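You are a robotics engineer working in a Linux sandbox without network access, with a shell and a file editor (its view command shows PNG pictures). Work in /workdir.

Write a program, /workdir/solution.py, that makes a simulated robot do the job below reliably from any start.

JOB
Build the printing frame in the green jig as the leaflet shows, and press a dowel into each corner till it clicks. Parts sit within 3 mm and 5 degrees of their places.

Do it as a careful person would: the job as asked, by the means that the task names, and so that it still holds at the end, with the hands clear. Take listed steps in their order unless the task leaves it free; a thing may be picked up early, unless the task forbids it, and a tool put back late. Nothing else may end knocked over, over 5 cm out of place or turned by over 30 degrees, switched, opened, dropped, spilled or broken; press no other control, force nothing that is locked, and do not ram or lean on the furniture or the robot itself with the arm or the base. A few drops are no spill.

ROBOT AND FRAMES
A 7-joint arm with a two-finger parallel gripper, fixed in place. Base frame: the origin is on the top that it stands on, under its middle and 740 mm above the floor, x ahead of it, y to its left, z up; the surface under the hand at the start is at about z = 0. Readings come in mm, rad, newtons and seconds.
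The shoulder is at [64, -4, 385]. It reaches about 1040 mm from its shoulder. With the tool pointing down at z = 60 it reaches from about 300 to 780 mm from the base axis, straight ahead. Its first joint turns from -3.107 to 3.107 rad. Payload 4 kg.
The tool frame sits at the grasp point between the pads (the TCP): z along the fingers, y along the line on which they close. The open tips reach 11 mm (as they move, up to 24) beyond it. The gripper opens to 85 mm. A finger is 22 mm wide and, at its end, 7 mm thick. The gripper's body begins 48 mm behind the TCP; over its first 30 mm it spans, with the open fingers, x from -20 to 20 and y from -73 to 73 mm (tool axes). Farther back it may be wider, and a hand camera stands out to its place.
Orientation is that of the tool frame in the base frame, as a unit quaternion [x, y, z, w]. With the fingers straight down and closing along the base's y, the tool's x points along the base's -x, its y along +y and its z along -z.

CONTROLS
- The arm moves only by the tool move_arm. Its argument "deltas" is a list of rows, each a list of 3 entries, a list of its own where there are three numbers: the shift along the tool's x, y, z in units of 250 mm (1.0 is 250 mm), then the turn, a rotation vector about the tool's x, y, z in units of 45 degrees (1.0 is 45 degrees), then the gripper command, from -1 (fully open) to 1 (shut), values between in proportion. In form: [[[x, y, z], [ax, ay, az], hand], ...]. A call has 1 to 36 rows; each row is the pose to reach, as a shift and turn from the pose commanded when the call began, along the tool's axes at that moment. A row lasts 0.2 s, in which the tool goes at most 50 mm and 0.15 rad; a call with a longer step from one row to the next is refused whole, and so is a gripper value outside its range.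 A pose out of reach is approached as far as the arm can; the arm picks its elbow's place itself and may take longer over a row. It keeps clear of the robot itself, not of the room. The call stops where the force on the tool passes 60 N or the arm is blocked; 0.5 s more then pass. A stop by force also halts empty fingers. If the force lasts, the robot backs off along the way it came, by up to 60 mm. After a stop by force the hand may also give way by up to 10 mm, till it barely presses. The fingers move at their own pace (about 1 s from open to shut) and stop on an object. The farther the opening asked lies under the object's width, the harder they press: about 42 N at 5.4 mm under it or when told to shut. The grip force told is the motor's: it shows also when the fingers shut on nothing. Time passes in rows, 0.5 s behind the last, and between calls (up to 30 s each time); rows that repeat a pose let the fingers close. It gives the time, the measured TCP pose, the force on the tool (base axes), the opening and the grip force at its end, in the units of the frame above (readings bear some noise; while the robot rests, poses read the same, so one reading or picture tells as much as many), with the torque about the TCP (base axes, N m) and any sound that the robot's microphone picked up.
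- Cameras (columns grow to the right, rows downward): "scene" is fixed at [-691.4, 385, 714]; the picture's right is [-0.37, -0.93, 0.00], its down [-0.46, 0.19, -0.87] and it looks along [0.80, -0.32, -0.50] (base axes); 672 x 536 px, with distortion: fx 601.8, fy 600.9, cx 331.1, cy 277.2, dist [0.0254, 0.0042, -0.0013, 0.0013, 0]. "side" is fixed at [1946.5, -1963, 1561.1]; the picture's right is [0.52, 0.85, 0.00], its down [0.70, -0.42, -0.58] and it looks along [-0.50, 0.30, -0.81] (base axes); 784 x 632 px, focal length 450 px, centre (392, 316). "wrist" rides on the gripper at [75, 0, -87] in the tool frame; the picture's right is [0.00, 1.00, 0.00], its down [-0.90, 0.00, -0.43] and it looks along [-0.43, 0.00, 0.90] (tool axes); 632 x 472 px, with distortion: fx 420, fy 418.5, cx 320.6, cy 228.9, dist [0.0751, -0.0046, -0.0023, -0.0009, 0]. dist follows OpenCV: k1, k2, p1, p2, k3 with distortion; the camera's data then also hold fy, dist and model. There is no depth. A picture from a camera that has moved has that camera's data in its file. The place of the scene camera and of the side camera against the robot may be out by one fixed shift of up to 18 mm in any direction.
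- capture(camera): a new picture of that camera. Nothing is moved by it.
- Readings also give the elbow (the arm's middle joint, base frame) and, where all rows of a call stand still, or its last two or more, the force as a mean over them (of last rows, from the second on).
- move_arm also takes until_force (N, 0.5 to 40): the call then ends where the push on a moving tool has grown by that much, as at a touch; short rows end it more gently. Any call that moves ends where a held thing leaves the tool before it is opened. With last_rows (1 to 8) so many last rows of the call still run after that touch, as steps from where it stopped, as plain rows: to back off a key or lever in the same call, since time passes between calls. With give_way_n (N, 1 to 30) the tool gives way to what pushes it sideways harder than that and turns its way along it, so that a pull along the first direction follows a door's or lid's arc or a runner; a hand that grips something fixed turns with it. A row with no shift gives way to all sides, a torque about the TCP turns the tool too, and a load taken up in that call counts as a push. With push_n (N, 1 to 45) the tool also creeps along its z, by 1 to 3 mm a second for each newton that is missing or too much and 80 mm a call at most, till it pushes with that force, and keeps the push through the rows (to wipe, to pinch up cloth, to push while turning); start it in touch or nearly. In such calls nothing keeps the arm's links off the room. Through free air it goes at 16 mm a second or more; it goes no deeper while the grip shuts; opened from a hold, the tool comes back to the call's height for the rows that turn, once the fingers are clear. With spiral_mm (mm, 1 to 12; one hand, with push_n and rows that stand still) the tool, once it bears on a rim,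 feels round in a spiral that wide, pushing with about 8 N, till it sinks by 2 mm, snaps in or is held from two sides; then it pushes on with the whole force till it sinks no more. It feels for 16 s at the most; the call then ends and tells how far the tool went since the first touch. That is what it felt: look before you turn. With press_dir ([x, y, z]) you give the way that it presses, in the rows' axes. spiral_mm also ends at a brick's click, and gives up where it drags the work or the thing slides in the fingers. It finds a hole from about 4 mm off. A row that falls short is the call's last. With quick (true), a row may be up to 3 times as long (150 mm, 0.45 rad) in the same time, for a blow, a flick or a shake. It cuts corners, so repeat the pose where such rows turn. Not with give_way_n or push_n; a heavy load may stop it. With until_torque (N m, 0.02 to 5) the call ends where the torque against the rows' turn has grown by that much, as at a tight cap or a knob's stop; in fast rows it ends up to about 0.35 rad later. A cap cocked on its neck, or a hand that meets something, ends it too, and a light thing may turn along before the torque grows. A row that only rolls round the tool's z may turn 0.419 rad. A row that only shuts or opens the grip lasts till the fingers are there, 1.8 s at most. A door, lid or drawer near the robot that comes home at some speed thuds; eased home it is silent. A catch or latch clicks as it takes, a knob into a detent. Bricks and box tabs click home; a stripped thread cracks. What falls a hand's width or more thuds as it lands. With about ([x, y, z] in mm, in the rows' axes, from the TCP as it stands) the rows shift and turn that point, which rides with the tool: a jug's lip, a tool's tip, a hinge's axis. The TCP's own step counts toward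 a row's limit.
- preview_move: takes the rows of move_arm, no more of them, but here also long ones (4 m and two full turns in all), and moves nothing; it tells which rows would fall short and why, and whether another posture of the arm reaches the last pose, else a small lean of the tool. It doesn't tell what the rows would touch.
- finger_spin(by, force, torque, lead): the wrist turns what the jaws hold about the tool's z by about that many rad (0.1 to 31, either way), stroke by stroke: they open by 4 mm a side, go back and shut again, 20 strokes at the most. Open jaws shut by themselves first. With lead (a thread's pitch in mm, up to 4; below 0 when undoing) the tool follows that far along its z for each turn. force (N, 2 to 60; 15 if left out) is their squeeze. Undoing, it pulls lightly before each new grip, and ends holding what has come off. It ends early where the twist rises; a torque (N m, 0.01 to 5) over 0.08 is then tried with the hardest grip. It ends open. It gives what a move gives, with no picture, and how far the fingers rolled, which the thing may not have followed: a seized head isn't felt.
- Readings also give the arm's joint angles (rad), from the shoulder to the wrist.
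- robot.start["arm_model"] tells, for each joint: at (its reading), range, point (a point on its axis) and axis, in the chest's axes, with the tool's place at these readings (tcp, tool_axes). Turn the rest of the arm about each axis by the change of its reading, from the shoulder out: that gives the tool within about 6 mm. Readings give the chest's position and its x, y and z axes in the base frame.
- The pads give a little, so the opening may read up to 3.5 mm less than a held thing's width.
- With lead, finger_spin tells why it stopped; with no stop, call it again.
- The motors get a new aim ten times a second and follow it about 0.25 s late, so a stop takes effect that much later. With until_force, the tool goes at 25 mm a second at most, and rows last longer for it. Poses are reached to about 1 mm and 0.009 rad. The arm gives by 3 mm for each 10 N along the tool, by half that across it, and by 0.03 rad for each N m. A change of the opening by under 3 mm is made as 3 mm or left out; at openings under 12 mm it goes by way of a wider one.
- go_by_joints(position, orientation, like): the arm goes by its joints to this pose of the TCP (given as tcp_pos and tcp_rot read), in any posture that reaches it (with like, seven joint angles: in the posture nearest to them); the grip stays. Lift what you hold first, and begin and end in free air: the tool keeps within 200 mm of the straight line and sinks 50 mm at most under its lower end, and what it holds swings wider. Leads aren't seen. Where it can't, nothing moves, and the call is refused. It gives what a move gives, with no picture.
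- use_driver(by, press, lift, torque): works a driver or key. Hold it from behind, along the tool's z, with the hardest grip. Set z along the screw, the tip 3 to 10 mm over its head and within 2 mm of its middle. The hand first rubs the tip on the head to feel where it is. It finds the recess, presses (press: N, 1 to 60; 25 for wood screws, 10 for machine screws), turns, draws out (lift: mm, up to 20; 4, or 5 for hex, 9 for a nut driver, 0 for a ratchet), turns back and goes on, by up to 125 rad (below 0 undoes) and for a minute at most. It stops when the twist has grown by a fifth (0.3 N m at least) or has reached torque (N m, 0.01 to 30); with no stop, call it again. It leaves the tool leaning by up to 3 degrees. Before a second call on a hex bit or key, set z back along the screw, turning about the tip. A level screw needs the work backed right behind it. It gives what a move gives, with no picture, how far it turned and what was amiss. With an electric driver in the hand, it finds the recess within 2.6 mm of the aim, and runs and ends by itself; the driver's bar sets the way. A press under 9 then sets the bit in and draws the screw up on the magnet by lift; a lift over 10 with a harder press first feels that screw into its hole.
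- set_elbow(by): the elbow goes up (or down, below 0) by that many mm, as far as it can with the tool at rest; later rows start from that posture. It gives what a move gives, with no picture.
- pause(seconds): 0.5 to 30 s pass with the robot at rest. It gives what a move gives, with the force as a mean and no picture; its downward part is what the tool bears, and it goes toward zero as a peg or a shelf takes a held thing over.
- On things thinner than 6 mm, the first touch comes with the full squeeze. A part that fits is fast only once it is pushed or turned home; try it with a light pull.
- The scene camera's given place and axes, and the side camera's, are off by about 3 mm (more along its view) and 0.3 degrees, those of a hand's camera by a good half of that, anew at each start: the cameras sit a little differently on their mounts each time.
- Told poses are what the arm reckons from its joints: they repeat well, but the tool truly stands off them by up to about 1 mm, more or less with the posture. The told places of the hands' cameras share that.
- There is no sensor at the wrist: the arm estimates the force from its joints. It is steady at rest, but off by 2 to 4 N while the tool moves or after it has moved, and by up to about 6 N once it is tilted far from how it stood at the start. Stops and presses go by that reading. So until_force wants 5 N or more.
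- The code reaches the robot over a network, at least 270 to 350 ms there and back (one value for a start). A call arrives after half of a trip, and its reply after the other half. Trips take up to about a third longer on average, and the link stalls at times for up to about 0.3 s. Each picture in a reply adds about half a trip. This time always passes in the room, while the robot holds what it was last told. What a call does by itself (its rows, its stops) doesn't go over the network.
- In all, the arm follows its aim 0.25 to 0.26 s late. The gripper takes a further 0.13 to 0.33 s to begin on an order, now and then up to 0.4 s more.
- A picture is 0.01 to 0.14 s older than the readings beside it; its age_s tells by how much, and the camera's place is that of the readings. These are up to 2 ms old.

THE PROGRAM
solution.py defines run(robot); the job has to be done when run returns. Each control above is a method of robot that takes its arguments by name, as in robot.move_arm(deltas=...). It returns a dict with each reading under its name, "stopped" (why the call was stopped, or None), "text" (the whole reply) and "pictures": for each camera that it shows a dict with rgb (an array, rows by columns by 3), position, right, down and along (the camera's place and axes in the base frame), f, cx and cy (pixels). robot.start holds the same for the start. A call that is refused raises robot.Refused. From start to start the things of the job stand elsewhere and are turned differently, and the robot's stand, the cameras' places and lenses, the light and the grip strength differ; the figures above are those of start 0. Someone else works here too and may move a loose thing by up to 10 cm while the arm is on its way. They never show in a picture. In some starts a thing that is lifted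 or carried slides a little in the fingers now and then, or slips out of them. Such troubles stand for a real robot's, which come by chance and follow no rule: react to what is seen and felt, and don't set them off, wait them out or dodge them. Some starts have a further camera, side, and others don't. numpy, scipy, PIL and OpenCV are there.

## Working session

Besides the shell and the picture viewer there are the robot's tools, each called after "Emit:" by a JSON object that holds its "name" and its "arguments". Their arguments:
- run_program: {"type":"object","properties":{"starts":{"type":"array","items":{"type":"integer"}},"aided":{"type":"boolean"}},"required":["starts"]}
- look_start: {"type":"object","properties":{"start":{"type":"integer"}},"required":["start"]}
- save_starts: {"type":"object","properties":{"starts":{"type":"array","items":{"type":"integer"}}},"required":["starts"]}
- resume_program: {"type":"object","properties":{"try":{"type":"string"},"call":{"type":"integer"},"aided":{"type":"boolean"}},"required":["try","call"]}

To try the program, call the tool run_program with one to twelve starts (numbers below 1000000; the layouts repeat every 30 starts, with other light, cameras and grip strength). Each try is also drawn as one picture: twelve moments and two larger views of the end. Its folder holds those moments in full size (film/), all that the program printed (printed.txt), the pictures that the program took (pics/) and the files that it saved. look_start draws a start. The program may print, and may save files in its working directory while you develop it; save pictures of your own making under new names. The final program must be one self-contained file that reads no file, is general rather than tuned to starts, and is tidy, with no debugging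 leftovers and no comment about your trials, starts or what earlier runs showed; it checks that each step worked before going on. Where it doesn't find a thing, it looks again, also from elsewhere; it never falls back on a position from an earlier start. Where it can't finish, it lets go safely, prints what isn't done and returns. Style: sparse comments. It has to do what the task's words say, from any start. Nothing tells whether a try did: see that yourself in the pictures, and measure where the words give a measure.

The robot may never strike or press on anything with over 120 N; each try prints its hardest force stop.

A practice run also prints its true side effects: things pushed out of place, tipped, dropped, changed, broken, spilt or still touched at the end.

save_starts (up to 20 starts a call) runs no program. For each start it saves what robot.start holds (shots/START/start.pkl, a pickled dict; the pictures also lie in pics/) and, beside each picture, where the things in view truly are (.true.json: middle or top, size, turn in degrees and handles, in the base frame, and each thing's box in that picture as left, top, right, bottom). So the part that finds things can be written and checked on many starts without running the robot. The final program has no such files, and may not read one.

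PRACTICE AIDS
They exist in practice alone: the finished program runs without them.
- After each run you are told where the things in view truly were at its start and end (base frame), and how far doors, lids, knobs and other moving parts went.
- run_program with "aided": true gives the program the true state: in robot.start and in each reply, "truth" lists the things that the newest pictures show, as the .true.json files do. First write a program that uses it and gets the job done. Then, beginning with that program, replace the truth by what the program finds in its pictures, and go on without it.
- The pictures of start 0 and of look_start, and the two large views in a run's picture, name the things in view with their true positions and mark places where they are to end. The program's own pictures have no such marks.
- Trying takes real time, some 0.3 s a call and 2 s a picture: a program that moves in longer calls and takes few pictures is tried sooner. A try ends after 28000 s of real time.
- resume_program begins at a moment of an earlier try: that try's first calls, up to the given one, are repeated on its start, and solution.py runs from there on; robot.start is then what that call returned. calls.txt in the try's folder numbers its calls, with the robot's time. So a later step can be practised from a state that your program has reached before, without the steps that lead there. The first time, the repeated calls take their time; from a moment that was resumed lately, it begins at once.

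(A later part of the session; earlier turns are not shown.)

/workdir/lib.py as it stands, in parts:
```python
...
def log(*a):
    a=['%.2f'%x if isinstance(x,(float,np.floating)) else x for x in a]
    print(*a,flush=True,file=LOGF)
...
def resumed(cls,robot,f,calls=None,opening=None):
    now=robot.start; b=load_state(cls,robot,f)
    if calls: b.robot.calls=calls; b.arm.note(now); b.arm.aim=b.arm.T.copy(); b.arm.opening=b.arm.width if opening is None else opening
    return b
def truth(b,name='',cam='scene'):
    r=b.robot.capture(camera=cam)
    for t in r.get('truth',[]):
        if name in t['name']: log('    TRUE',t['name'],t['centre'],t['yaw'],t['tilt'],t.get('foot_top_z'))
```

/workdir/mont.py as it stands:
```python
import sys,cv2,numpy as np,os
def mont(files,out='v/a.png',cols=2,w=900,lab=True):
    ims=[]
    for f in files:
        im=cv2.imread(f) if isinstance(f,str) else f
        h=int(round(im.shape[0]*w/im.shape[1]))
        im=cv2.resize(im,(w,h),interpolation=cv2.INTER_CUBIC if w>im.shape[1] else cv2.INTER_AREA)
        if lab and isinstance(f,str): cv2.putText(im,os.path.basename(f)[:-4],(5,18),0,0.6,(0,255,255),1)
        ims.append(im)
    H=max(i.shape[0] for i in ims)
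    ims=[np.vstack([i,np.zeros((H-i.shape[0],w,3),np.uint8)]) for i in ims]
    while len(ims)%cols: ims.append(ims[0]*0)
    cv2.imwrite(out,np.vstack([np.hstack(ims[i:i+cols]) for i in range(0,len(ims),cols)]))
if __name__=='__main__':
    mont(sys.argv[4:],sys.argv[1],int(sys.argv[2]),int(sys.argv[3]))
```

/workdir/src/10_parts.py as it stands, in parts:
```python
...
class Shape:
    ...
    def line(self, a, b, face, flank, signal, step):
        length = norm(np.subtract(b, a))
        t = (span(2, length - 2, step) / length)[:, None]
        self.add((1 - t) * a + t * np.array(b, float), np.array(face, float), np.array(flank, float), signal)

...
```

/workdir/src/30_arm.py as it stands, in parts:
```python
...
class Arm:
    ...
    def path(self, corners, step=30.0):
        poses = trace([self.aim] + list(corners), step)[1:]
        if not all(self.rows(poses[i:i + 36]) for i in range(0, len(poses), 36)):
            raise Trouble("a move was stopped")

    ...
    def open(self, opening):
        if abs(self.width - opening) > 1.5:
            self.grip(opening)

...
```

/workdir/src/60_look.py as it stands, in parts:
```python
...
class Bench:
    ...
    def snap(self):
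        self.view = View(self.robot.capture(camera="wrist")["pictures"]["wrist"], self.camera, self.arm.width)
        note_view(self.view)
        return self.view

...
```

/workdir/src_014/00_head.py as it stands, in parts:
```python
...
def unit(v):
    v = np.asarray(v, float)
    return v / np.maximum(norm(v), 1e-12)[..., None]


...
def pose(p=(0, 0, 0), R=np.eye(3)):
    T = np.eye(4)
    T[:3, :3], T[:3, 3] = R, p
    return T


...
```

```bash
            grips = [grip for grip in setting_grips(Part(DOWEL, T)) if grip.cost < 0.1]
            legs = [self.leg(T @ grip.tool, (grip.opening, None), (DOWEL_WIDTH, grip.held), boxes) for grip in grips]
            if any(legs):
                rated.append((min(leg.cost.min() for leg in legs if leg), T))
            if len(rated) >= 8:
                break
        return [T for _, T in sorted(rated, key=lambda place: place[0])]

    def take_dowel(self, dowel, choice, choose):
        def refit(views):
            return fit_dowel(dowel.T, views, self.screens(), self.boxes(but=[dowel]), 3)

        grip, leg = self.approach(dowel, choice, choose, refit, 45)
        growth = (tip_reach(grip.held.width) - tip_reach(grip.opening)) * -leg.T[2, 2]
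        self.arm.path(leg.way_in[:2])
        touched = self.arm.touch(leg.way_in[2], 8) or self.arm.touch(raised(leg.T, 4), 8)
        touched = touched or (not stands(dowel.T) and self.arm.touch(raised(leg.T, -4 - growth), 6, 1.5))
        log("touch at", touched, self.arm.T[:3, 3] - leg.T[:3, 3], growth)
        if touched and self.arm.T[2, 3] + growth - leg.T[2, 3] > 2.8:
            raise Trouble("the fingers met something beside the dowel")
        if not touched or growth > 0.8:
            self.arm.line(raised(self.arm.aim, growth) if touched else leg.T, 3)
        self.close_on(dowel, grip)
        self.arm.path(leg.way_out[1:], 12)
        self.check_hold()

    def gauge_dowel(self, view):
        """Measures how the dowel sits in the fingers."""
        self.check_hold()
        held = self.arm.held
        T = view.tool @ held.T
        fit = Fit(DOWEL, T, [view], (0.6, 0.5, 1.5, 1, 1.5, 0.01), (), (2.5, 1.5, 1, 0.8))
        if fit.share < 0.7:
            slid = [Fit(DOWEL, T @ shift(z=along), [view], (3, 0.5, 3, 1, 8, 0.01), (), (3, 2, 1.5, 1, 0.8))
                    for along in (0, -4, 4, -8, 8)]
            fit = max([fit] + slid, key=lambda f: f.share - 0.1 * (f is not fit))
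        log("gauge dowel", fit.share, fit.count, (inv(T) @ fit.T)[:3, 3], np.degrees(rotvec(inv(T) @ fit.T)))
        if fit.share > 0.6:
            held.T = inv(view.tool) @ fit.T

    def set_dowel(self, slot):
        """Stands the held dowel in a corner's hole."""
        held = self.arm.held
        for _ in range(3):
            legs = self.legs_for(held, self.hole_goals(slot, held)) if set_depth(held) > 6 else []
            if not legs:
                break
            leg, planned = self.enter(legs), held.T
            view = self.snap()
            self.gauge_dowel(view)
            hole = self.hole(slot, view)
            if hole is None:
                self.inspect()
                continue
            if norm(rotvec(inv(planned) @ held.T)) > 5 * DEG or norm((held.T - planned)[:3, 3]) > 3:
                continue
            depth = set_depth(held)
            goal = pose(hole + (DOWEL_LENGTH / 2 - depth) * UP, (leg.T @ planned)[:3, :3]) @ inv(held.T)
            log("aim change", goal[:3, 3] - leg.T[:3, 3], depth)
            self.arm.path([goal @ inv(leg.T) @ T for T in leg.way_in[1:-1]], 15)
            self.arm.touch(goal, 6, 2)
            log("left", self.arm.T[:3, 3] - goal[:3, 3])
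            if self.arm.T[2, 3] - goal[2, 3] > depth - 3:
                self.arm.rows([self.arm.aim] * 3, push_n=10, spiral_mm=5, press_dir=(-self.arm.aim[2, :3]).tolist())
                log("spiral", self.arm.reply["text"].splitlines()[0], self.arm.T[:3, 3] - goal[:3, 3])
            self.check_hold()
            if self.arm.T[2, 3] - goal[2, 3] < depth - 3:
                self.let_go(leg)
                self.laid[slot] = Part(DOWEL, raised(slot.T, 10))
                return
            self.arm.path(leg.way_in[-2::-1], 15)
            break
        raise Trouble("the dowel did not go into its hole")

    def press_legs(self, slot):
        """Legs that bring the shut fingers, as upright as may be, to the top of a dowel that is home."""
        top, boxes, legs = self.hole(slot) + (DOWEL_TOP - FRAME_TOP) * UP, self.boxes(but=[slot]), []
        for tilt in np.array([0, 8, 16, 24, 30]) * DEG:
            for yaw, side in grid(turns(360, 30), [-1, 1] if tilt else [0]):
                T = pose(top) @ turn(z=yaw) @ DOWNWARD @ turn(y=side * tilt) @ shift(z=-tip_reach(0))
                leg = self.leg(T, (0, None), (0, None), boxes, 70)
                if leg:
                    leg.cost += 5 * tilt
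                    legs.append(leg)
            if min((leg.cost.min() for leg in legs), default=9) < 5 * tilt + 1.5:
                break
        return legs

    def sight_dowel(self, slot, view):
        """Where the view shows the dowel standing in its corner; None where it does not."""
        boxes, foot = self.screens() + self.boxes(but=[slot]), self.hole(slot) * (1, 1, 0)
        fits = [fit_dowel(pose(foot + (slot.at[2] + above) * UP), [view], boxes, []) for above in (0, 6, 10)]
        fit = max(fits, key=lambda fit: fit.share)
        log("sight dowel", fit.share, fit.T[:3, 3] - foot, fit.T[:3, 2])
        return fit.T[:3, 3] if fit.share > 0.4 else None

    def press_dowel(self, slot):
        """Presses a standing dowel with the shut fingers till it clicks."""
        legs = self.press_legs(slot)
        if not legs:
            raise Trouble("the dowel cannot be reached from above")
        self.arm.open(0)
        leg = self.enter(legs)
        if self.sight_dowel(slot, self.snap()) is None:
            if self.sight_dowel(slot, self.inspect()) is None:
                del self.laid[slot]
            raise Trouble("the dowel does not stand where it was set")
        self.arm.path(leg.way_in[1:2] + [raised(leg.T, 22)])
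        self.arm.clicked = False
        for radius in (1.5, 2.5, 3.5, 4.5, 0):
            if not self.arm.touch(raised(leg.T, -5), 6, 3):
                break
            above = self.arm.T[2, 3] - leg.T[2, 3]
            log("press touch", self.arm.T[:3, 3] - leg.T[:3, 3])
            if above < 8 or radius in (3.5, 0):
                above = self.push() - leg.T[2, 3]
                log("pushed", self.arm.clicked, above, self.arm.force)
                self.arm.line(raised(leg.T, above + 2), 6)
                if self.arm.clicked or abs(above) < 2.5:
                    self.home.add(slot)
                    self.laid[slot] = slot
                    break
                self.arm.touch(raised(leg.T, -5), 6, 3)
            self.arm.wiggle(radius, 0.8)
        self.arm.path([raised(leg.T, 22)] + leg.way_out[2:])
        if slot not in self.home:
            raise Trouble("the dowel did not click")

    def push(self):
        """Bears down ever harder till something clicks or the limit is reached. Gives the tool's height."""
        for step in (6, 4, 3, 3, 2, 2, 2, 2, 2, 2):
            if not self.arm.line(raised(self.arm.aim, -step), 1.5, dwell=2):
                break
            if self.arm.clicked or self.arm.force[2] > PRESS_LIMIT:
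                break
        return self.arm.T[2, 3]
E
cat > src/90_main.py <<'E'


# ---------------------------------------------------------------- the job

class Builder(Dowels):
    """Works through the leaflet's steps, and looks again whenever one fails."""

    def __init__(self, robot):
        super().__init__(robot)
        self.doubts = []
        self.failed = []

    def missing(self):
        return [slot for slot in SLOTS if slot not in (self.home if slot.shape is DOWEL else self.laid)]

    def build(self):
        self.take_stock(self.survey())
        self.work()

    def work(self):
        troubles = 0
        while self.missing():
            slots = [slot for slot in self.missing() if slot.shape is self.missing()[0].shape]
            try:
                if troubles and self.doubts:
                    self.recover()
                self.step(slots)
            except Trouble as why:
                troubles += 1
                log("TROUBLE", why)
                print("Trying again:", why)
                if troubles > 24:
                    raise
                self.doubts.append(self.arm.T[:2, 3].copy())
        self.inspect()

    def step(self, slots):
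        shape = slots[0].shape
        log("=====", shape.name, [slot.at for slot in slots])
        standing = [slot for slot in slots if slot in self.laid]
        if standing:
            return self.press_dowel(standing[0])
        parts = self.locate(shape)
        take, put = (self.take_dowel, self.set_dowel) if shape is DOWEL else (self.take_bar, self.put_bar)
        for slot in slots:
            for part in parts:
                if self.fetch(part, take, *self.direct(part, slot)):
                    put(slot)
                    if shape is SHORT and not self.wanted(SHORT):
                        save_state(self, "bars")
                        self.scan_dowels()
                    return
        places = self.regrip_places() if shape is DOWEL else self.spare_places(shape)
        for part in parts:
            if self.fetch(part, take, shifting_grips() if shape is DOWEL else bar_grips(shape), lambda held: places):
                return self.lay_down(places)
        self.loose = [part for part in self.loose if part not in parts]
        self.doubts += [part.at[:2] for part in parts]
        raise Trouble("no grip reaches a " + shape.name)

    def direct(self, part, slot):
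        """The grips and goals with which a part goes straight to its slot."""
        if part.shape is DOWEL:
            return setting_grips(part), lambda held: self.hole_goals(slot, held)
        return bar_grips(part.shape), lambda held: self.bar_goals(slot)

    def fetch(self, part, take, grips, goals):
        def choose():
            return self.choose(part, grips, goals)

        choice = choose()
        if choice:
            try:
                take(part, choice, choose)
            except Trouble:
                self.failed.append(part.at)
                self.doubts.append(part.at[:2])
                raise
        return bool(choice)

    def scan_dowels(self):
        spots = np.array([part.at[:2] for part in self.loose if part.shape is DOWEL])
        if len(spots):
            self.scan(np.array([spots.min(0) - 50, spots.max(0) + 50]))

    def locate(self, shape):
        """The loose parts of a shape, those that gave no trouble first; searches where none is known."""
        def known():
            return [part for part in self.loose if part.shape is shape]

        areas = self.search_areas(shape)
        while not known():
            area = next(areas, None)
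            if area is None:
                raise Trouble("no " + shape.name + " is to be found")
            self.scan(area)
        return sorted(known(), key=lambda part: (sum(norm(part.at - at) < 15 for at in self.failed), norm(part.at - self.jig.at)))

    def search_areas(self, shape):
        if self.rack and shape is not LONG:
            yield around(apply(self.rack.T, (20, 0, 0)), 160)
        yield around(self.jig.at, 200)
        views = self.sweep((130, 85, 45, 5, -35))
        yield from self.wooden_areas(views)
        for view in views * (shape is DOWEL):
            for area in blots([view], WORKSPACE, 8, pinkness, self.screens() + self.frame_boxes(), 90, 3.0):
                if self.within_reach(area.mean(0)):
                    yield around(area.mean(0), 90)
        places = [xy for xy in grid(np.arange(-300, 900, 200), np.arange(-500, 900, 200)) if self.within_reach(xy)]
        for xy in sorted(places, key=lambda xy: norm(xy - self.jig.at[:2]))[:14]:
            yield around(xy, 140)

    def back_off(self):
        """Opens fingers that hold nothing that they should, and rises into free air."""
        arm = self.arm
        if not self.holds():
            arm.held = None
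            if arm.opening == 0 and arm.width > 3:
                arm.grip(min(85, arm.width + 10))
        arm.line(raised(arm.aim, 3), 3)
        arm.aim = arm.T.copy()
        if arm.aim[2, 3] < 110:
            way = self.way_up(arm.aim, hand_spheres(arm.width, fine=True), arm.held, [], 75)
            if way:
                arm.path(way[1:], 15)

    def recover(self):
        """Frees the hand, and looks at the jig and wherever something went wrong."""
        self.back_off()
        if self.arm.held:
            self.put_away()
        self.take_note(self.inspect(), around(self.jig.at, 240))
        while self.doubts:
            xy = self.doubts[-1]
            self.doubts = [other for other in self.doubts if norm(other - xy) > 90]
            if norm(xy - self.jig.at[:2]) > 140:
                self.scan(around(xy, 170))

    def put_away(self):
        shape = self.arm.held.shape
        self.lay_down(self.spare_places(shape))


def run(robot):
    builder = Builder(robot)
    try:
        builder.build()
    except Trouble as why:
        print("Stopped:", why)
    for slot in builder.missing():
        print("Not done: a", slot.shape.name, "at", slot.at[:2], "in the jig")
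E
cat > solution.py <<'E'
exec(open('/workdir/lib.py').read())
_run=run
def run(robot):
    global LOGF
    LOGF=open('log.txt','w')
    b=resumed(Builder,robot,'/workdir/runs/014_start18/state_bars.pkl'); b.scan(around(b.rack.at,150))
    b.work(); print(b.missing())
E
python3 -c "exec(open('lib.py').read()); print(len(shifting_grips()))"
```

```text
240
```

Emit:
{"name": "resume_program", "arguments": {"try": "014_start18", "call": 135}}

```text
start 18: the program crashed; ended at 634 s after 177 calls; force stops 0; side effects: fr dowel3 is still touched; picture: runs/016_start18/film.png
truly, at the start (base frame, mm): frame jig middle [275.0, 290.0, 16.0], turned 0.0 degrees; long frame bar middle [-72.0, 425.0, 18.0], turned 94.0 degrees; short frame bar middle [577.0, 296.0, 18.0], turned 90.0 degrees; long frame bar middle [13.0, 339.0, 18.0], turned 89.0 degrees; short frame bar middle [635.0, 184.0, 18.0], turned -86.0 degrees; beech dowel middle [489.0, 274.0, 11.0], turned -14.0 degrees; beech dowel middle [478.0, 168.0, 5.0], turned -13.0 degrees; beech dowel middle [471.0, 214.0, 5.0], turned -178.0 degrees; beech dowel middle [458.0, 410.0, 5.0], turned -12.0 degrees; dowel board middle [576.0, 296.0, 9.0], turned 0.0 degrees; frame leaflet middle [387.0, 576.0, 133.0], turned -2.0 degrees
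truly, at the end (base frame, mm): frame jig middle [275.0, 290.0, 16.0], turned 0.0 degrees; long frame bar middle [274.0, 377.0, 33.0], turned 0.0 degrees; short frame bar middle [138.0, 291.0, 33.0], turned 90.0 degrees; long frame bar middle [274.0, 204.0, 33.0], turned 0.0 degrees; short frame bar middle [422.0, 289.0, 33.0], turned -90.0 degrees; beech dowel middle [138.0, 205.0, 41.0], turned 12.0 degrees; beech dowel middle [408.0, 202.0, 197.0], turned 50.0 degrees; dowel board middle [576.0, 296.0, 9.0], turned 0.0 degrees; frame leaflet middle [387.0, 576.0, 133.0], turned -2.0 degrees
truly, parts that move: brown mailer right front ear turns from 90 (shut) to 0 (open) degrees: -0 at the start, -0 to -0 on the way, -0 at the end; brown mailer right back ear turns from 90 (shut) to 0 (open) degrees: 0 at the start, 0 to 0 on the way, 0 at the end; brown mailer right outer wall turns from 90 (shut) to 0 (open) degrees: -0 at the start, -0 to -0 on the way, -0 at the end; brown mailer right lid wing turns from 90 (shut) to 0 (open) degrees: 0 at the start, 0 to 0 on the way, 0 at the end; brown mailer right inner wall turns from 90 (shut) to 0 (open) degrees: 0 at the start, 0 to 0 on the way, 0 at the end
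Trying again: no grip reaches a dowel
Trying again: the dowel did not go into its hole
Trying again: there is no place to put the dowel down
Trying again: there is no place to put the dowel down
Trying again: there is no place to put the dowel down
Trying again: there is no place to put the dowel down
Trying again: there is no place to put the dowel down
Trying again: there is no place to put the dowel down
Trying again: there is no place to put the dowel down
Trying again: there is no place to put the dowel down
Trying again: there is no place to put the dowel down
Trying again: there is no place to put the dowel down
Trying again: there is no place to put the dowel down
Trying again: there is no place to put the dowel down
Trying again: there is no place to put the dowel down
Trying again: there is no place to put the dowel down
Trying again: there is no place to put the dowel down
Trying again: there is no place to put the dowel down
Trying again: there is no place to put the dowel down
Trying again: there is no place to put the dowel down
Trying again: there is no place to put the dowel down
Trying again: there is no place to put the dowel down
Trying again: there is no place to put the dowel down
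Trying again: there is no place to put the dowel down
Trying again: there is no place to put the dowel down
Traceback (most recent call last):
  File "solution.py", line 7, in run
    b.work(); print(b.missing())
    ~~~~~~^^
  File "/workdir/src/90_main.py", line 26, in work
    self.recover()
    ~~~~~~~~~~~~^^
  File "/workdir/src/90_main.py", line 131, in recover
    self.put_away()
    ~~~~~~~~~~~~~^^
  File "/workdir/src/90_main.py", line 141, in put_away
    self.lay_down(self.spare_places(shape))
    ~~~~~~~~~~~~~^^^^^^^^^^^^^^^^^^^^^^^^^^
  File "/workdir/src/70_hands.py", line 172, in lay_down
    raise Trouble("there is no place to put the " + held.shape.name + " down")
<run_path>.Trouble: there is no place to put the dowel down
```

```bash
cd /workdir && cat > L.sh <<'E'
#!/bin/bash
# usage: L.sh run start [tail] [a]   (a: with arm lines)
F='sift|VIEW|^   \.'; [ -n "$4" ] && F='sift|VIEW'
grep -v -E "$F" runs/$(printf %03d $1)_start$2/log.txt | sed -e "s/{'stopped in row.*//" -e 's/stopped in row/row/' -e 's/the force on the tool changed.*/TOUCH/' -e 's/np.float64//g' -e 's/array//g' -e 's/  */ /g' -e 's/\[ /[/g' -e 's/ \]/]/g' | cut -c1-170 | uniq | tail -n ${3:-40}
E
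./L.sh 16 18 120
```

```text
rack fit ((0.9518072289156626), ([511.29, 295.91, 0.15]))
loose dowel [488.67 272.81 5.] [77.24 88.85 0.76]
loose dowel [470.51 213.05 5.] [91.72 89.99 -0.31]
loose dowel [458.02 410.78 5.] [-101.57 89.97 -179.32]
loose dowel [478.04 166.75 5.] [81.19 89.97 -0.13]
===== dowel [([-136., -86., 40.]), ([-136., 86., 40.]), ([136., -86., 40.]), ([136., 86., 40.])]
choose [470.51 213.05 5.] None
choose [488.67 272.81 5.] None
choose [458.02 410.78 5.] None
choose [478.04 166.75 5.] ((1.7), (0.4), 10.0, (26.0), ([0.67, -0. , 29.01]), ([0.11, 0.7 , -0.71]), 2)
hover fit 0.97 0.99 [478.33 167.15 5.] [0.29 0.41 -0.] [-0. 0. -0.05]
touch at True [0.55 -0.4 -0.33] 0.31
gauge dowel 1.00 22 [0.57 0.17 -0.17] [0.23 0.31 -0.]
sight hole 0.97 68 [0.63 0. -0.11] [-0.02 0.01 -0.21]
aim change [-0.91 0.29 0.27] 10.50
left [-0.23 -0.49 -0.05]
===== dowel [([-136., -86., 40.]), ([-136., 86., 40.]), ([136., -86., 40.]), ([136., 86., 40.])]
sight dowel 1.00 [-1.16 -0.44 49.54] [-0.03 0.02 1.]
press touch [0.85 0.56 9.69]
press touch [0.55 0.56 9.09]
press touch [0.85 0.86 8.99]
pushed True -0.71 [2.7 2. 28.9]
===== dowel [([-136., 86., 40.]), ([136., -86., 40.]), ([136., 86., 40.])]
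choose [470.51 213.05 5.] None
choose [488.67 272.81 5.] None
choose [458.02 410.78 5.] None
choose [470.51 213.05 5.] None
choose [488.67 272.81 5.] None
choose [458.02 410.78 5.] None
choose [470.51 213.05 5.] None
choose [488.67 272.81 5.] None
choose [458.02 410.78 5.] None
choose [470.51 213.05 5.] ((2.1), (1.2), 34.0, (49.0), ([0. , 0. , 18.18]), ([-0., 0., -1.]), 1)
hover fit 0.97 1.00 [471.22 213.48 5.] [0.71 0.43 0.01] [-0.02 -0. 0.3]
touch at True [0.28 -0.09 -1.88] 2.35
rack fit ((0.7129629629629629), ([511.71, 295.75, 0.15]))
loose dowel [488.67 272.81 5.] [77.24 88.85 0.76]
loose dowel [274.8 289.19 25.] [150.25 90. 0.01]
===== dowel [([-136., 86., 40.]), ([136., -86., 40.]), ([136., 86., 40.])]
choose [274.8 289.19 25.] ((0.9), (0.0), 10.0, (26.0), ([-0.75, -0. , 27.6]), ([-0.61, 0.35, -0.71]), 1)
hover fit 0.99 1.00 [275.36 289.17 25.01] [0.56 -0.02 0.] [-0.02 -0.03 0.03]
touch at True [0.86 0.14 0.74] 0.31
gauge dowel 1.00 20 [-0.16 -0.1 -0.38] [-0.16 0.57 -0.]
sight hole 1.00 75 [0.09 1.51 -0.3] [-0.09 -0.01 0.27]
aim change [-1.94 0.14 0.09] 9.93
left [0.46 -0.09 -0.73]
===== dowel [([-136., 86., 40.]), ([136., -86., 40.]), ([136., 86., 40.])]
sight dowel 0.96 [-1.23 -1.19 46.73] [-0. -0.03 1.]
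press touch [0.33 -0.12 9.]
press touch [0.13 0.38 8.7]
press touch [0.43 0.58 8.8]
pushed True -0.60 [-0.5 -1.6 28.6]
===== dowel [([136., -86., 40.]), ([136., 86., 40.])]
choose [488.67 272.81 5.] None
TROUBLE no grip reaches a dowel
inspect jig 0.80 [274.76 289.81 0.14] -0.02
check long bar 0.88 [0.7 1. 0.51] [-0.7 -86.2 33.]
check long bar 0.90 [0.75 0.82 0.95] [-0.75 86.53 33.44]
check short bar 0.84 [1.2 1.16 1.52] [-137.1 1.2 33.87]
check short bar 0.97 [0.27 0.47 0.94] [136.42 0.27 33.31]
rack fit ((0.7104072398190046), ([511.34, 296.05, 0.15]))
loose dowel [489.85 272.97 11.] [73.81 90. -0.13]
rack fit ((0.9531914893617022), ([511.37, 296.08, 0.08]))
loose dowel [489.2 273.67 11.] [77.02 89.99 -0.11]
loose dowel [458.2 410.82 5.] [-101.44 89.98 -179.64]
===== dowel [([136., -86., 40.]), ([136., 86., 40.])]
choose [489.2 273.67 11.] None
choose [458.2 410.82 5.] None
choose [489.2 273.67 11.] None
choose [458.2 410.82 5.] None
choose [489.2 273.67 11.] None
choose [458.2 410.82 5.] ((3.8), (2.3), 10.0, (25.0), ([-16. , 0. , 19.41]), ([-0., -0., -1.]), 2)
hover fit 0.86 0.84 [458.17 410.03 5.] [-0.03 -0.79 0.01] [0.01 -0. -0.04]
touch at True [0.74 -0.19 -0.32] 0.36
rack fit ((0.7096774193548387), ([511.7 , 295.79, 0.04]))
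loose dowel [489.2 273.67 11.] [77.02 89.99 -0.11]
loose dowel [273.54 289.76 25.] [150.3 90. 0.02]
===== dowel [([136., -86., 40.]), ([136., 86., 40.])]
choose [273.54 289.76 25.] ((0.6), (0.0), 10.0, (26.0), ([-0.75, -0. , 27.6]), ([-0.61, 0.35, -0.71]), 1)
hover fit 0.97 1.00 [274.08 289.7 25.01] [0.53 -0.06 0.] [-0.01 -0.02 -0.07]
touch at True [0.65 -0.37 0.64] 0.31
gauge dowel 0.95 19 [1.08 -0.25 0.09] [-0.01 0.25 -0.]
sight hole 1.01 53 [-0.43 -0.32 0.03] [0.01 0.01 0.03]
aim change [0.58 -1.6 0.04] 9.39
left [0.18 -0.25 10.72]
spiral clock: 601.1 [5.08 -3.15 9.32]
TROUBLE the dowel did not go into its hole
TROUBLE there is no place to put the dowel down
```

```bash
cd /workdir && ./L.sh 16 18 26 a; F=$(ls runs/016_start18/pics/*wrist.png | sort -t/ -k4 -n | tail -3); python3 mont.py v/a.png 3 632 $F
```

```text
 . 618.10 [401.4 218.7 180.1] [0.27 -0.65 -0.71] F [0.6 1. -2.] w 10.00 
TROUBLE there is no place to put the dowel down
 . 619.40 [401.4 218.6 182.9] [0.27 -0.65 -0.71] F [0.3 1.1 -2.9] w 10.00 
TROUBLE there is no place to put the dowel down
 . 620.70 [401.3 218.5 186.] [0.27 -0.65 -0.71] F [0.7 1.1 -1.8] w 10.00 
TROUBLE there is no place to put the dowel down
 . 622.20 [401.3 218.7 189.3] [0.27 -0.65 -0.71] F [0.9 1.2 -1.2] w 10.00 
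TROUBLE there is no place to put the dowel down
 . 623.40 [401.4 218.8 192.1] [0.27 -0.65 -0.71] F [0.9 0.4 -2.3] w 10.00 
TROUBLE there is no place to put the dowel down
 . 624.90 [401.2 218.8 195.2] [0.27 -0.65 -0.71] F [0.7 0.8 -2.1] w 10.00 
TROUBLE there is no place to put the dowel down
 . 626.20 [401.2 218.7 198.1] [0.27 -0.65 -0.71] F [0.7 0.7 -1.6] w 10.00 
TROUBLE there is no place to put the dowel down
 . 627.50 [401.4 218.7 201.3] [0.27 -0.65 -0.71] F [1.2 1.5 -2.3] w 10.00 
TROUBLE there is no place to put the dowel down
 . 628.80 [401.3 218.4 203.7] [0.27 -0.65 -0.71] F [1.2 -0.4 -2.3] w 10.00 
TROUBLE there is no place to put the dowel down
 . 630.00 [401.4 218.4 207.3] [0.27 -0.65 -0.71] F [1.2 -0.8 -1.9] w 10.00 
TROUBLE there is no place to put the dowel down
 . 631.50 [401.3 218.6 210.2] [0.27 -0.65 -0.71] F [0.5 -0.6 -0.3] w 10.00 
TROUBLE there is no place to put the dowel down
 . 633.00 [401.3 218.5 212.6] [0.27 -0.65 -0.71] F [0.2 0.7 -1.] w 10.00 
TROUBLE there is no place to put the dowel down
 . 634.30 [401.3 218.5 215.7] [0.27 -0.65 -0.71] F [1.1 0.9 -1.5] w 10.00 
TROUBLE there is no place to put the dowel down
```

View /workdir/v/a.png

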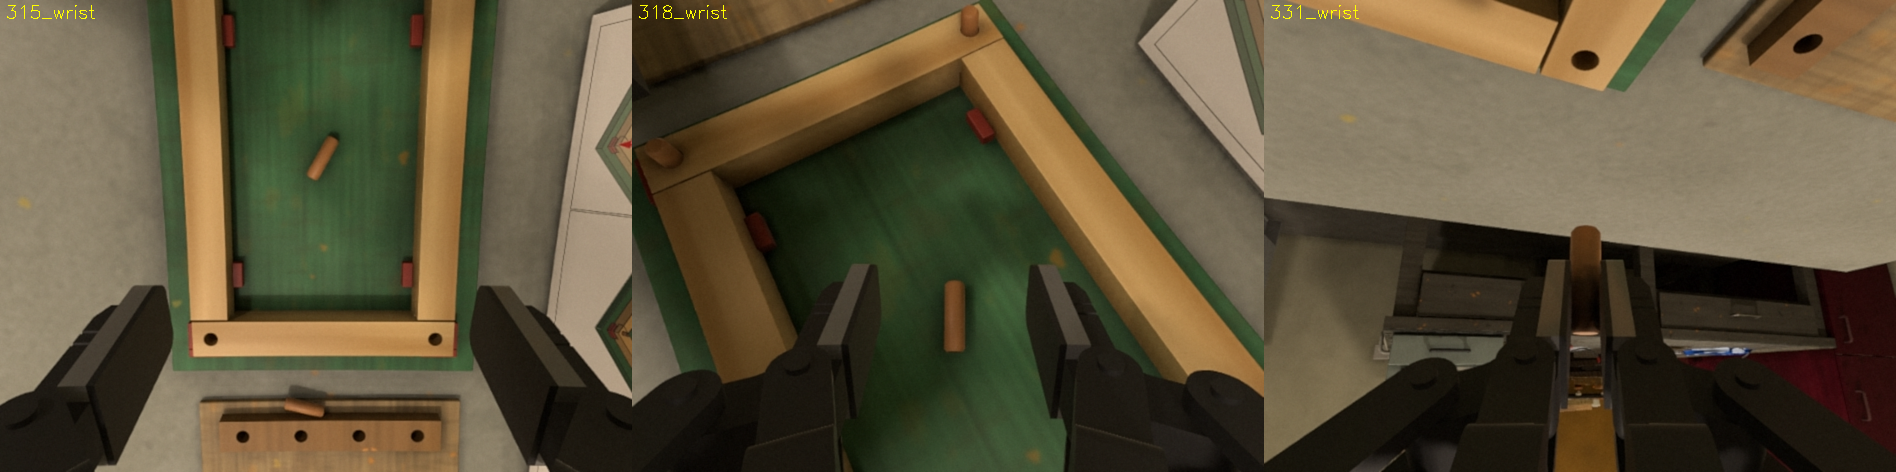

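```bash
cd /workdir && ./L.sh 16 18 1000 a | grep -B22 -A3 "^spiral"; grep -A1 "^   . 601.1" runs/016_start18/log.txt | cut -c1-600; grep " 59[0-9]\.\| 58[0-9]\." runs/016_start18/calls.txt
```

```text
 . 553.70 [290.3 280.1 124.7] [-0.62 0.35 -0.7] F [-1. 0.6 3.] w 45.20 
hover fit 0.97 1.00 [274.08 289.7 25.01] [0.53 -0.06 0.] [-0.01 -0.02 -0.07]
 . 555.90 [290.6 280.1 125.] [-0.62 0.35 -0.71] F [-1.1 0.7 3.2] w 26.00 
 . 557.40 [290.8 280.3 76.8] [-0.62 0.35 -0.7] F [-0.1 -0.7 3.5] w 26.00 
 . 559.00 [290.7 280. 62.1] [-0.62 0.35 -0.71] F [-1.5 -1.4 3.4] w 26.00 
 . 560.40 [290.6 279.9 48.8] [-0.62 0.35 -0.71] F [-2.3 -0.8 3.1] w 26.00 
 . 562.30 [291.1 279.9 45.7] [-0.62 0.35 -0.71] F [-0.6 -1. 3.3] w 26.00 row 5: TOUCH
 . 563.80 [291.2 279.9 45.7] [-0.62 0.35 -0.71] F [-1.3 -0.9 3.3] w 26.50 row 4: TOUCH
touch at True [0.65 -0.37 0.64] 0.31
 . 565.50 [291.2 280. 46.] [-0.62 0.35 -0.71] F [-2. -0.7 3.] w 10.00 
 . 567.80 [290.6 280.2 124.9] [-0.62 0.35 -0.71] F [0.3 -1.1 2.1] w 10.00 
 . 571.60 [272.5 223.1 133.8] [-0.57 -0.13 -0.81] F [-0.6 1.4 2.] w 10.00 
 . 574.60 [321.9 190. 141.8] [-0.23 -0.52 -0.82] F [0.9 1.4 0.1] w 10.00 
 . 577.70 [404. 222.9 150.1] [0.27 -0.65 -0.71] F [0.3 0.4 -0.6] w 10.00 
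gauge dowel 0.95 19 [1.08 -0.25 0.09] [-0.01 0.25 -0.]
sight hole 1.01 53 [-0.43 -0.32 0.03] [0.01 0.01 0.03]
aim change [0.58 -1.6 0.04] 9.39
 . 580.20 [404.2 220.1 87.6] [0.27 -0.65 -0.71] F [0.1 2.2 -0.4] w 10.00 
 . 582.20 [404.2 220.5 81.8] [0.27 -0.65 -0.71] F [2.2 1.1 1.4] w 10.00 row 6: TOUCH
 . 583.70 [404.3 220.7 81.8] [0.27 -0.66 -0.7] F [1.9 2. 0.3] w 10.00 row 3: TOUCH
left [0.18 -0.25 10.72]
 . 601.10 [409.2 217.8 80.4] [0.28 -0.65 -0.71] F [3.9 5. 5.6] w 10.00 {'the tool went since the first touch': [4.8, -3.1, -1.3]}
spiral clock: 601.1 [5.08 -3.15 9.32]
 . 603.10 [401. 218.4 147.9] [0.27 -0.65 -0.71] F [0.4 1.1 -2.3] w 10.00 
TROUBLE the dowel did not go into its hole
 . 604.40 [400.9 218.4 150.6] [0.27 -0.65 -0.71] F [1.5 1.7 -1.5] w 10.00 
   . 601.10 [409.2 217.8  80.4] [ 0.28 -0.65 -0.71] F [3.9 5.  5.6] w 10.00  {'the tool went since the first touch': [4.8, -3.1, -1.3]}
spiral clock: 601.1 [ 5.08 -3.15  9.32]
285 580.2 s move_arm
286 582.2 s move_arm
287 583.7 s move_arm
```

```bash
cd /workdir && sed -n '275,286p' runs/016_start18/calls.txt && cat > solution.py <<'E'
exec(open('/workdir/lib.py').read())
def run(robot):
    global LOGF
    LOGF=open('log.txt','w')
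    b=resumed(Builder,robot,'/workdir/runs/014_start18/state_bars.pkl',284,0); a=b.arm
    R=a.T[:3,:3]; h=unit(R[:,2]*(1,1,0)); n=np.cross(UP,h); c=np.array([404.1,220.9,0])
    truth(b,'dowel','wrist')
    for da,db in [(x,0) for x in (0.75,0,-0.75,-1.5,-2.25,-3,-3.75,-4.5)]+[(-1.8,x) for x in (0,.75,1.5,2.25,-.75,-1.5,-2.25)]:
        p=c+da*h+db*n
        a.path([pose(a.aim[:3,3]*(1,1,0)+88*UP,R),pose(p+88*UP,R),pose(p+84*UP,R)],10); e=a.T[:3,3]-c
        a.line(pose(p+77.5*UP,R),2,dwell=2); f=a.T[:3,3]-c
        log('peck',da,db,'before',np.array([e@h,e@n]),'after',np.array([f@h,f@n,f[2]]),'F',np.array([a.force@h,a.force@n,a.force[2]]))
    a.line(pose(p+150*UP,R)); v=b.snap(); truth(b,'short','wrist')
E
```

```text
275 559.0 s move_arm
276 560.4 s move_arm
277 562.3 s move_arm
278 563.8 s move_arm
279 565.5 s move_arm
280 567.8 s move_arm
281 571.6 s go_by_joints
282 574.6 s go_by_joints
283 577.7 s go_by_joints
284 578.0 s capture
285 580.2 s move_arm
286 582.2 s move_arm
```

Emit:
{"name": "resume_program", "arguments": {"try": "016_start18", "call": 284, "aided": true}}

```text
start 18: the program ran to its end; ended at 637 s after 34 calls; force stops 0; side effects: fr dowel3 is still touched; picture: runs/017_start18/film.png
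truly, at the start (base frame, mm): frame jig middle [275.0, 290.0, 16.0], turned 0.0 degrees; long frame bar middle [-72.0, 425.0, 18.0], turned 94.0 degrees; short frame bar middle [577.0, 296.0, 18.0], turned 90.0 degrees; long frame bar middle [13.0, 339.0, 18.0], turned 89.0 degrees; short frame bar middle [635.0, 184.0, 18.0], turned -86.0 degrees; beech dowel middle [489.0, 274.0, 11.0], turned -14.0 degrees; beech dowel middle [478.0, 168.0, 5.0], turned -13.0 degrees; beech dowel middle [471.0, 214.0, 5.0], turned -178.0 degrees; beech dowel middle [458.0, 410.0, 5.0], turned -12.0 degrees; dowel board middle [576.0, 296.0, 9.0], turned 0.0 degrees; frame leaflet middle [387.0, 576.0, 133.0], turned -2.0 degrees
truly, at the end (base frame, mm): frame jig middle [275.0, 290.0, 16.0], turned 0.0 degrees; long frame bar middle [274.0, 377.0, 33.0], turned 0.0 degrees; short frame bar middle [138.0, 291.0, 33.0], turned 90.0 degrees; long frame bar middle [275.0, 204.0, 33.0], turned 0.0 degrees; short frame bar middle [411.0, 290.0, 33.0], turned -89.0 degrees; beech dowel middle [138.0, 205.0, 41.0], turned 12.0 degrees; beech dowel middle [409.0, 203.0, 131.0], turned 50.0 degrees; dowel board middle [576.0, 296.0, 9.0], turned 0.0 degrees; frame leaflet middle [387.0, 576.0, 133.0], turned -2.0 degrees
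truly, parts that move: brown mailer right front ear turns from 90 (shut) to 0 (open) degrees: -0 at the start, -0 to -0 on the way, -0 at the end; brown mailer right outer wall turns from 90 (shut) to 0 (open) degrees: -0 at the start, -0 to -0 on the way, -0 at the end; brown mailer right inner wall turns from 90 (shut) to 0 (open) degrees: 0 at the start, 0 to 0 on the way, 0 at the end; brown mailer right back ear turns from 90 (shut) to 0 (open) degrees: 0 at the start, 0 to 0 on the way, 0 at the end; brown mailer right lid wing turns from 90 (shut) to 0 (open) degrees: 0 at the start, 0 to 0 on the way, 0 at the end
```

```bash
cd /workdir && ./L.sh 17 18 30
```

```text
 TRUE beech dowel [489.0, 274.0, 11.0] -13.00 90 [5.0, 17.0]
 TRUE beech dowel [138.0, 205.0, 41.0] 12.00 179 [24.0, 58.0]
 TRUE beech dowel [138.0, 377.0, 40.0] 94.00 178 [23.0, 58.0]
 TRUE beech dowel [411.0, 204.0, 131.0] 50.00 180 [114.0, 148.0]
 TRUE dowel board [576.0, 296.0, 9.0] 0.00 0 [0.0, 18.0]
peck 0.75 0 before [1.29 -0.54] after [0.87 -0.25 81.6] F [-1.11 0.46 9.]
peck 0 0 before [0.02 -0.22] after [0.2 -0.3 81.8] F [-1.49 -0.46 7.2]
peck -0.75 0 before [0.15 -0.93] after [-0.49 -0.66 81.7] F [-1.92 1.12 8.1]
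peck -1.50 0 before [-0.64 -0.49] after [-1.32 -0.32 77.8] F [-0.85 1.33 -1.3]
peck -2.25 0 before [-1.81 -0.98] after [-1.81 -0.44 78.2] F [-0.14 0.71 -0.4]
peck -3 0 before [-2.29 -0.56] after [-2.36 -0.21 77.8] F [0.66 -0.49 -0.5]
peck -3.75 0 before [-3.65 -0.43] after [-3.22 -0.18 77.7] F [-0.75 1.83 -0.9]
peck -4.50 0 before [-4.34 -0.79] after [-3.5 -0.6 78.4] F [0.99 0.56 -0.2]
peck -1.80 0 before [-0.98 -0.79] after [-1.22 -0.58 81.5] F [-1.52 -0.02 8.4]
peck -1.80 0.75 before [-1.18 0.28] after [-1.32 0.22 78.1] F [-0.49 1.18 -0.1]
peck -1.80 1.50 before [-1.06 1.09] after [-1.3 1.3 78.1] F [-0.62 1.12 -0.2]
peck -1.80 2.25 before [-1.16 1.89] after [-1.02 1.72 78.2] F [0.1 0.5 -0.7]
peck -1.80 -0.75 before [-1.47 -1.45] after [-1.55 -0.87 81.8] F [-1.02 -1.42 8.5]
peck -1.80 -1.50 before [-0.86 -1.81] after [-1.21 -1.34 81.8] F [-0.01 -0.54 8.3]
peck -1.80 -2.25 before [-1.26 -2.51] after [-1.31 -2.38 81.7] F [-2.45 -0.17 9.3]
 TRUE short frame bar [138.0, 291.0, 33.0] 90.00 0 [21.0, 45.0]
 TRUE short frame bar [411.0, 290.0, 33.0] -89.00 0 [21.0, 45.0]
```

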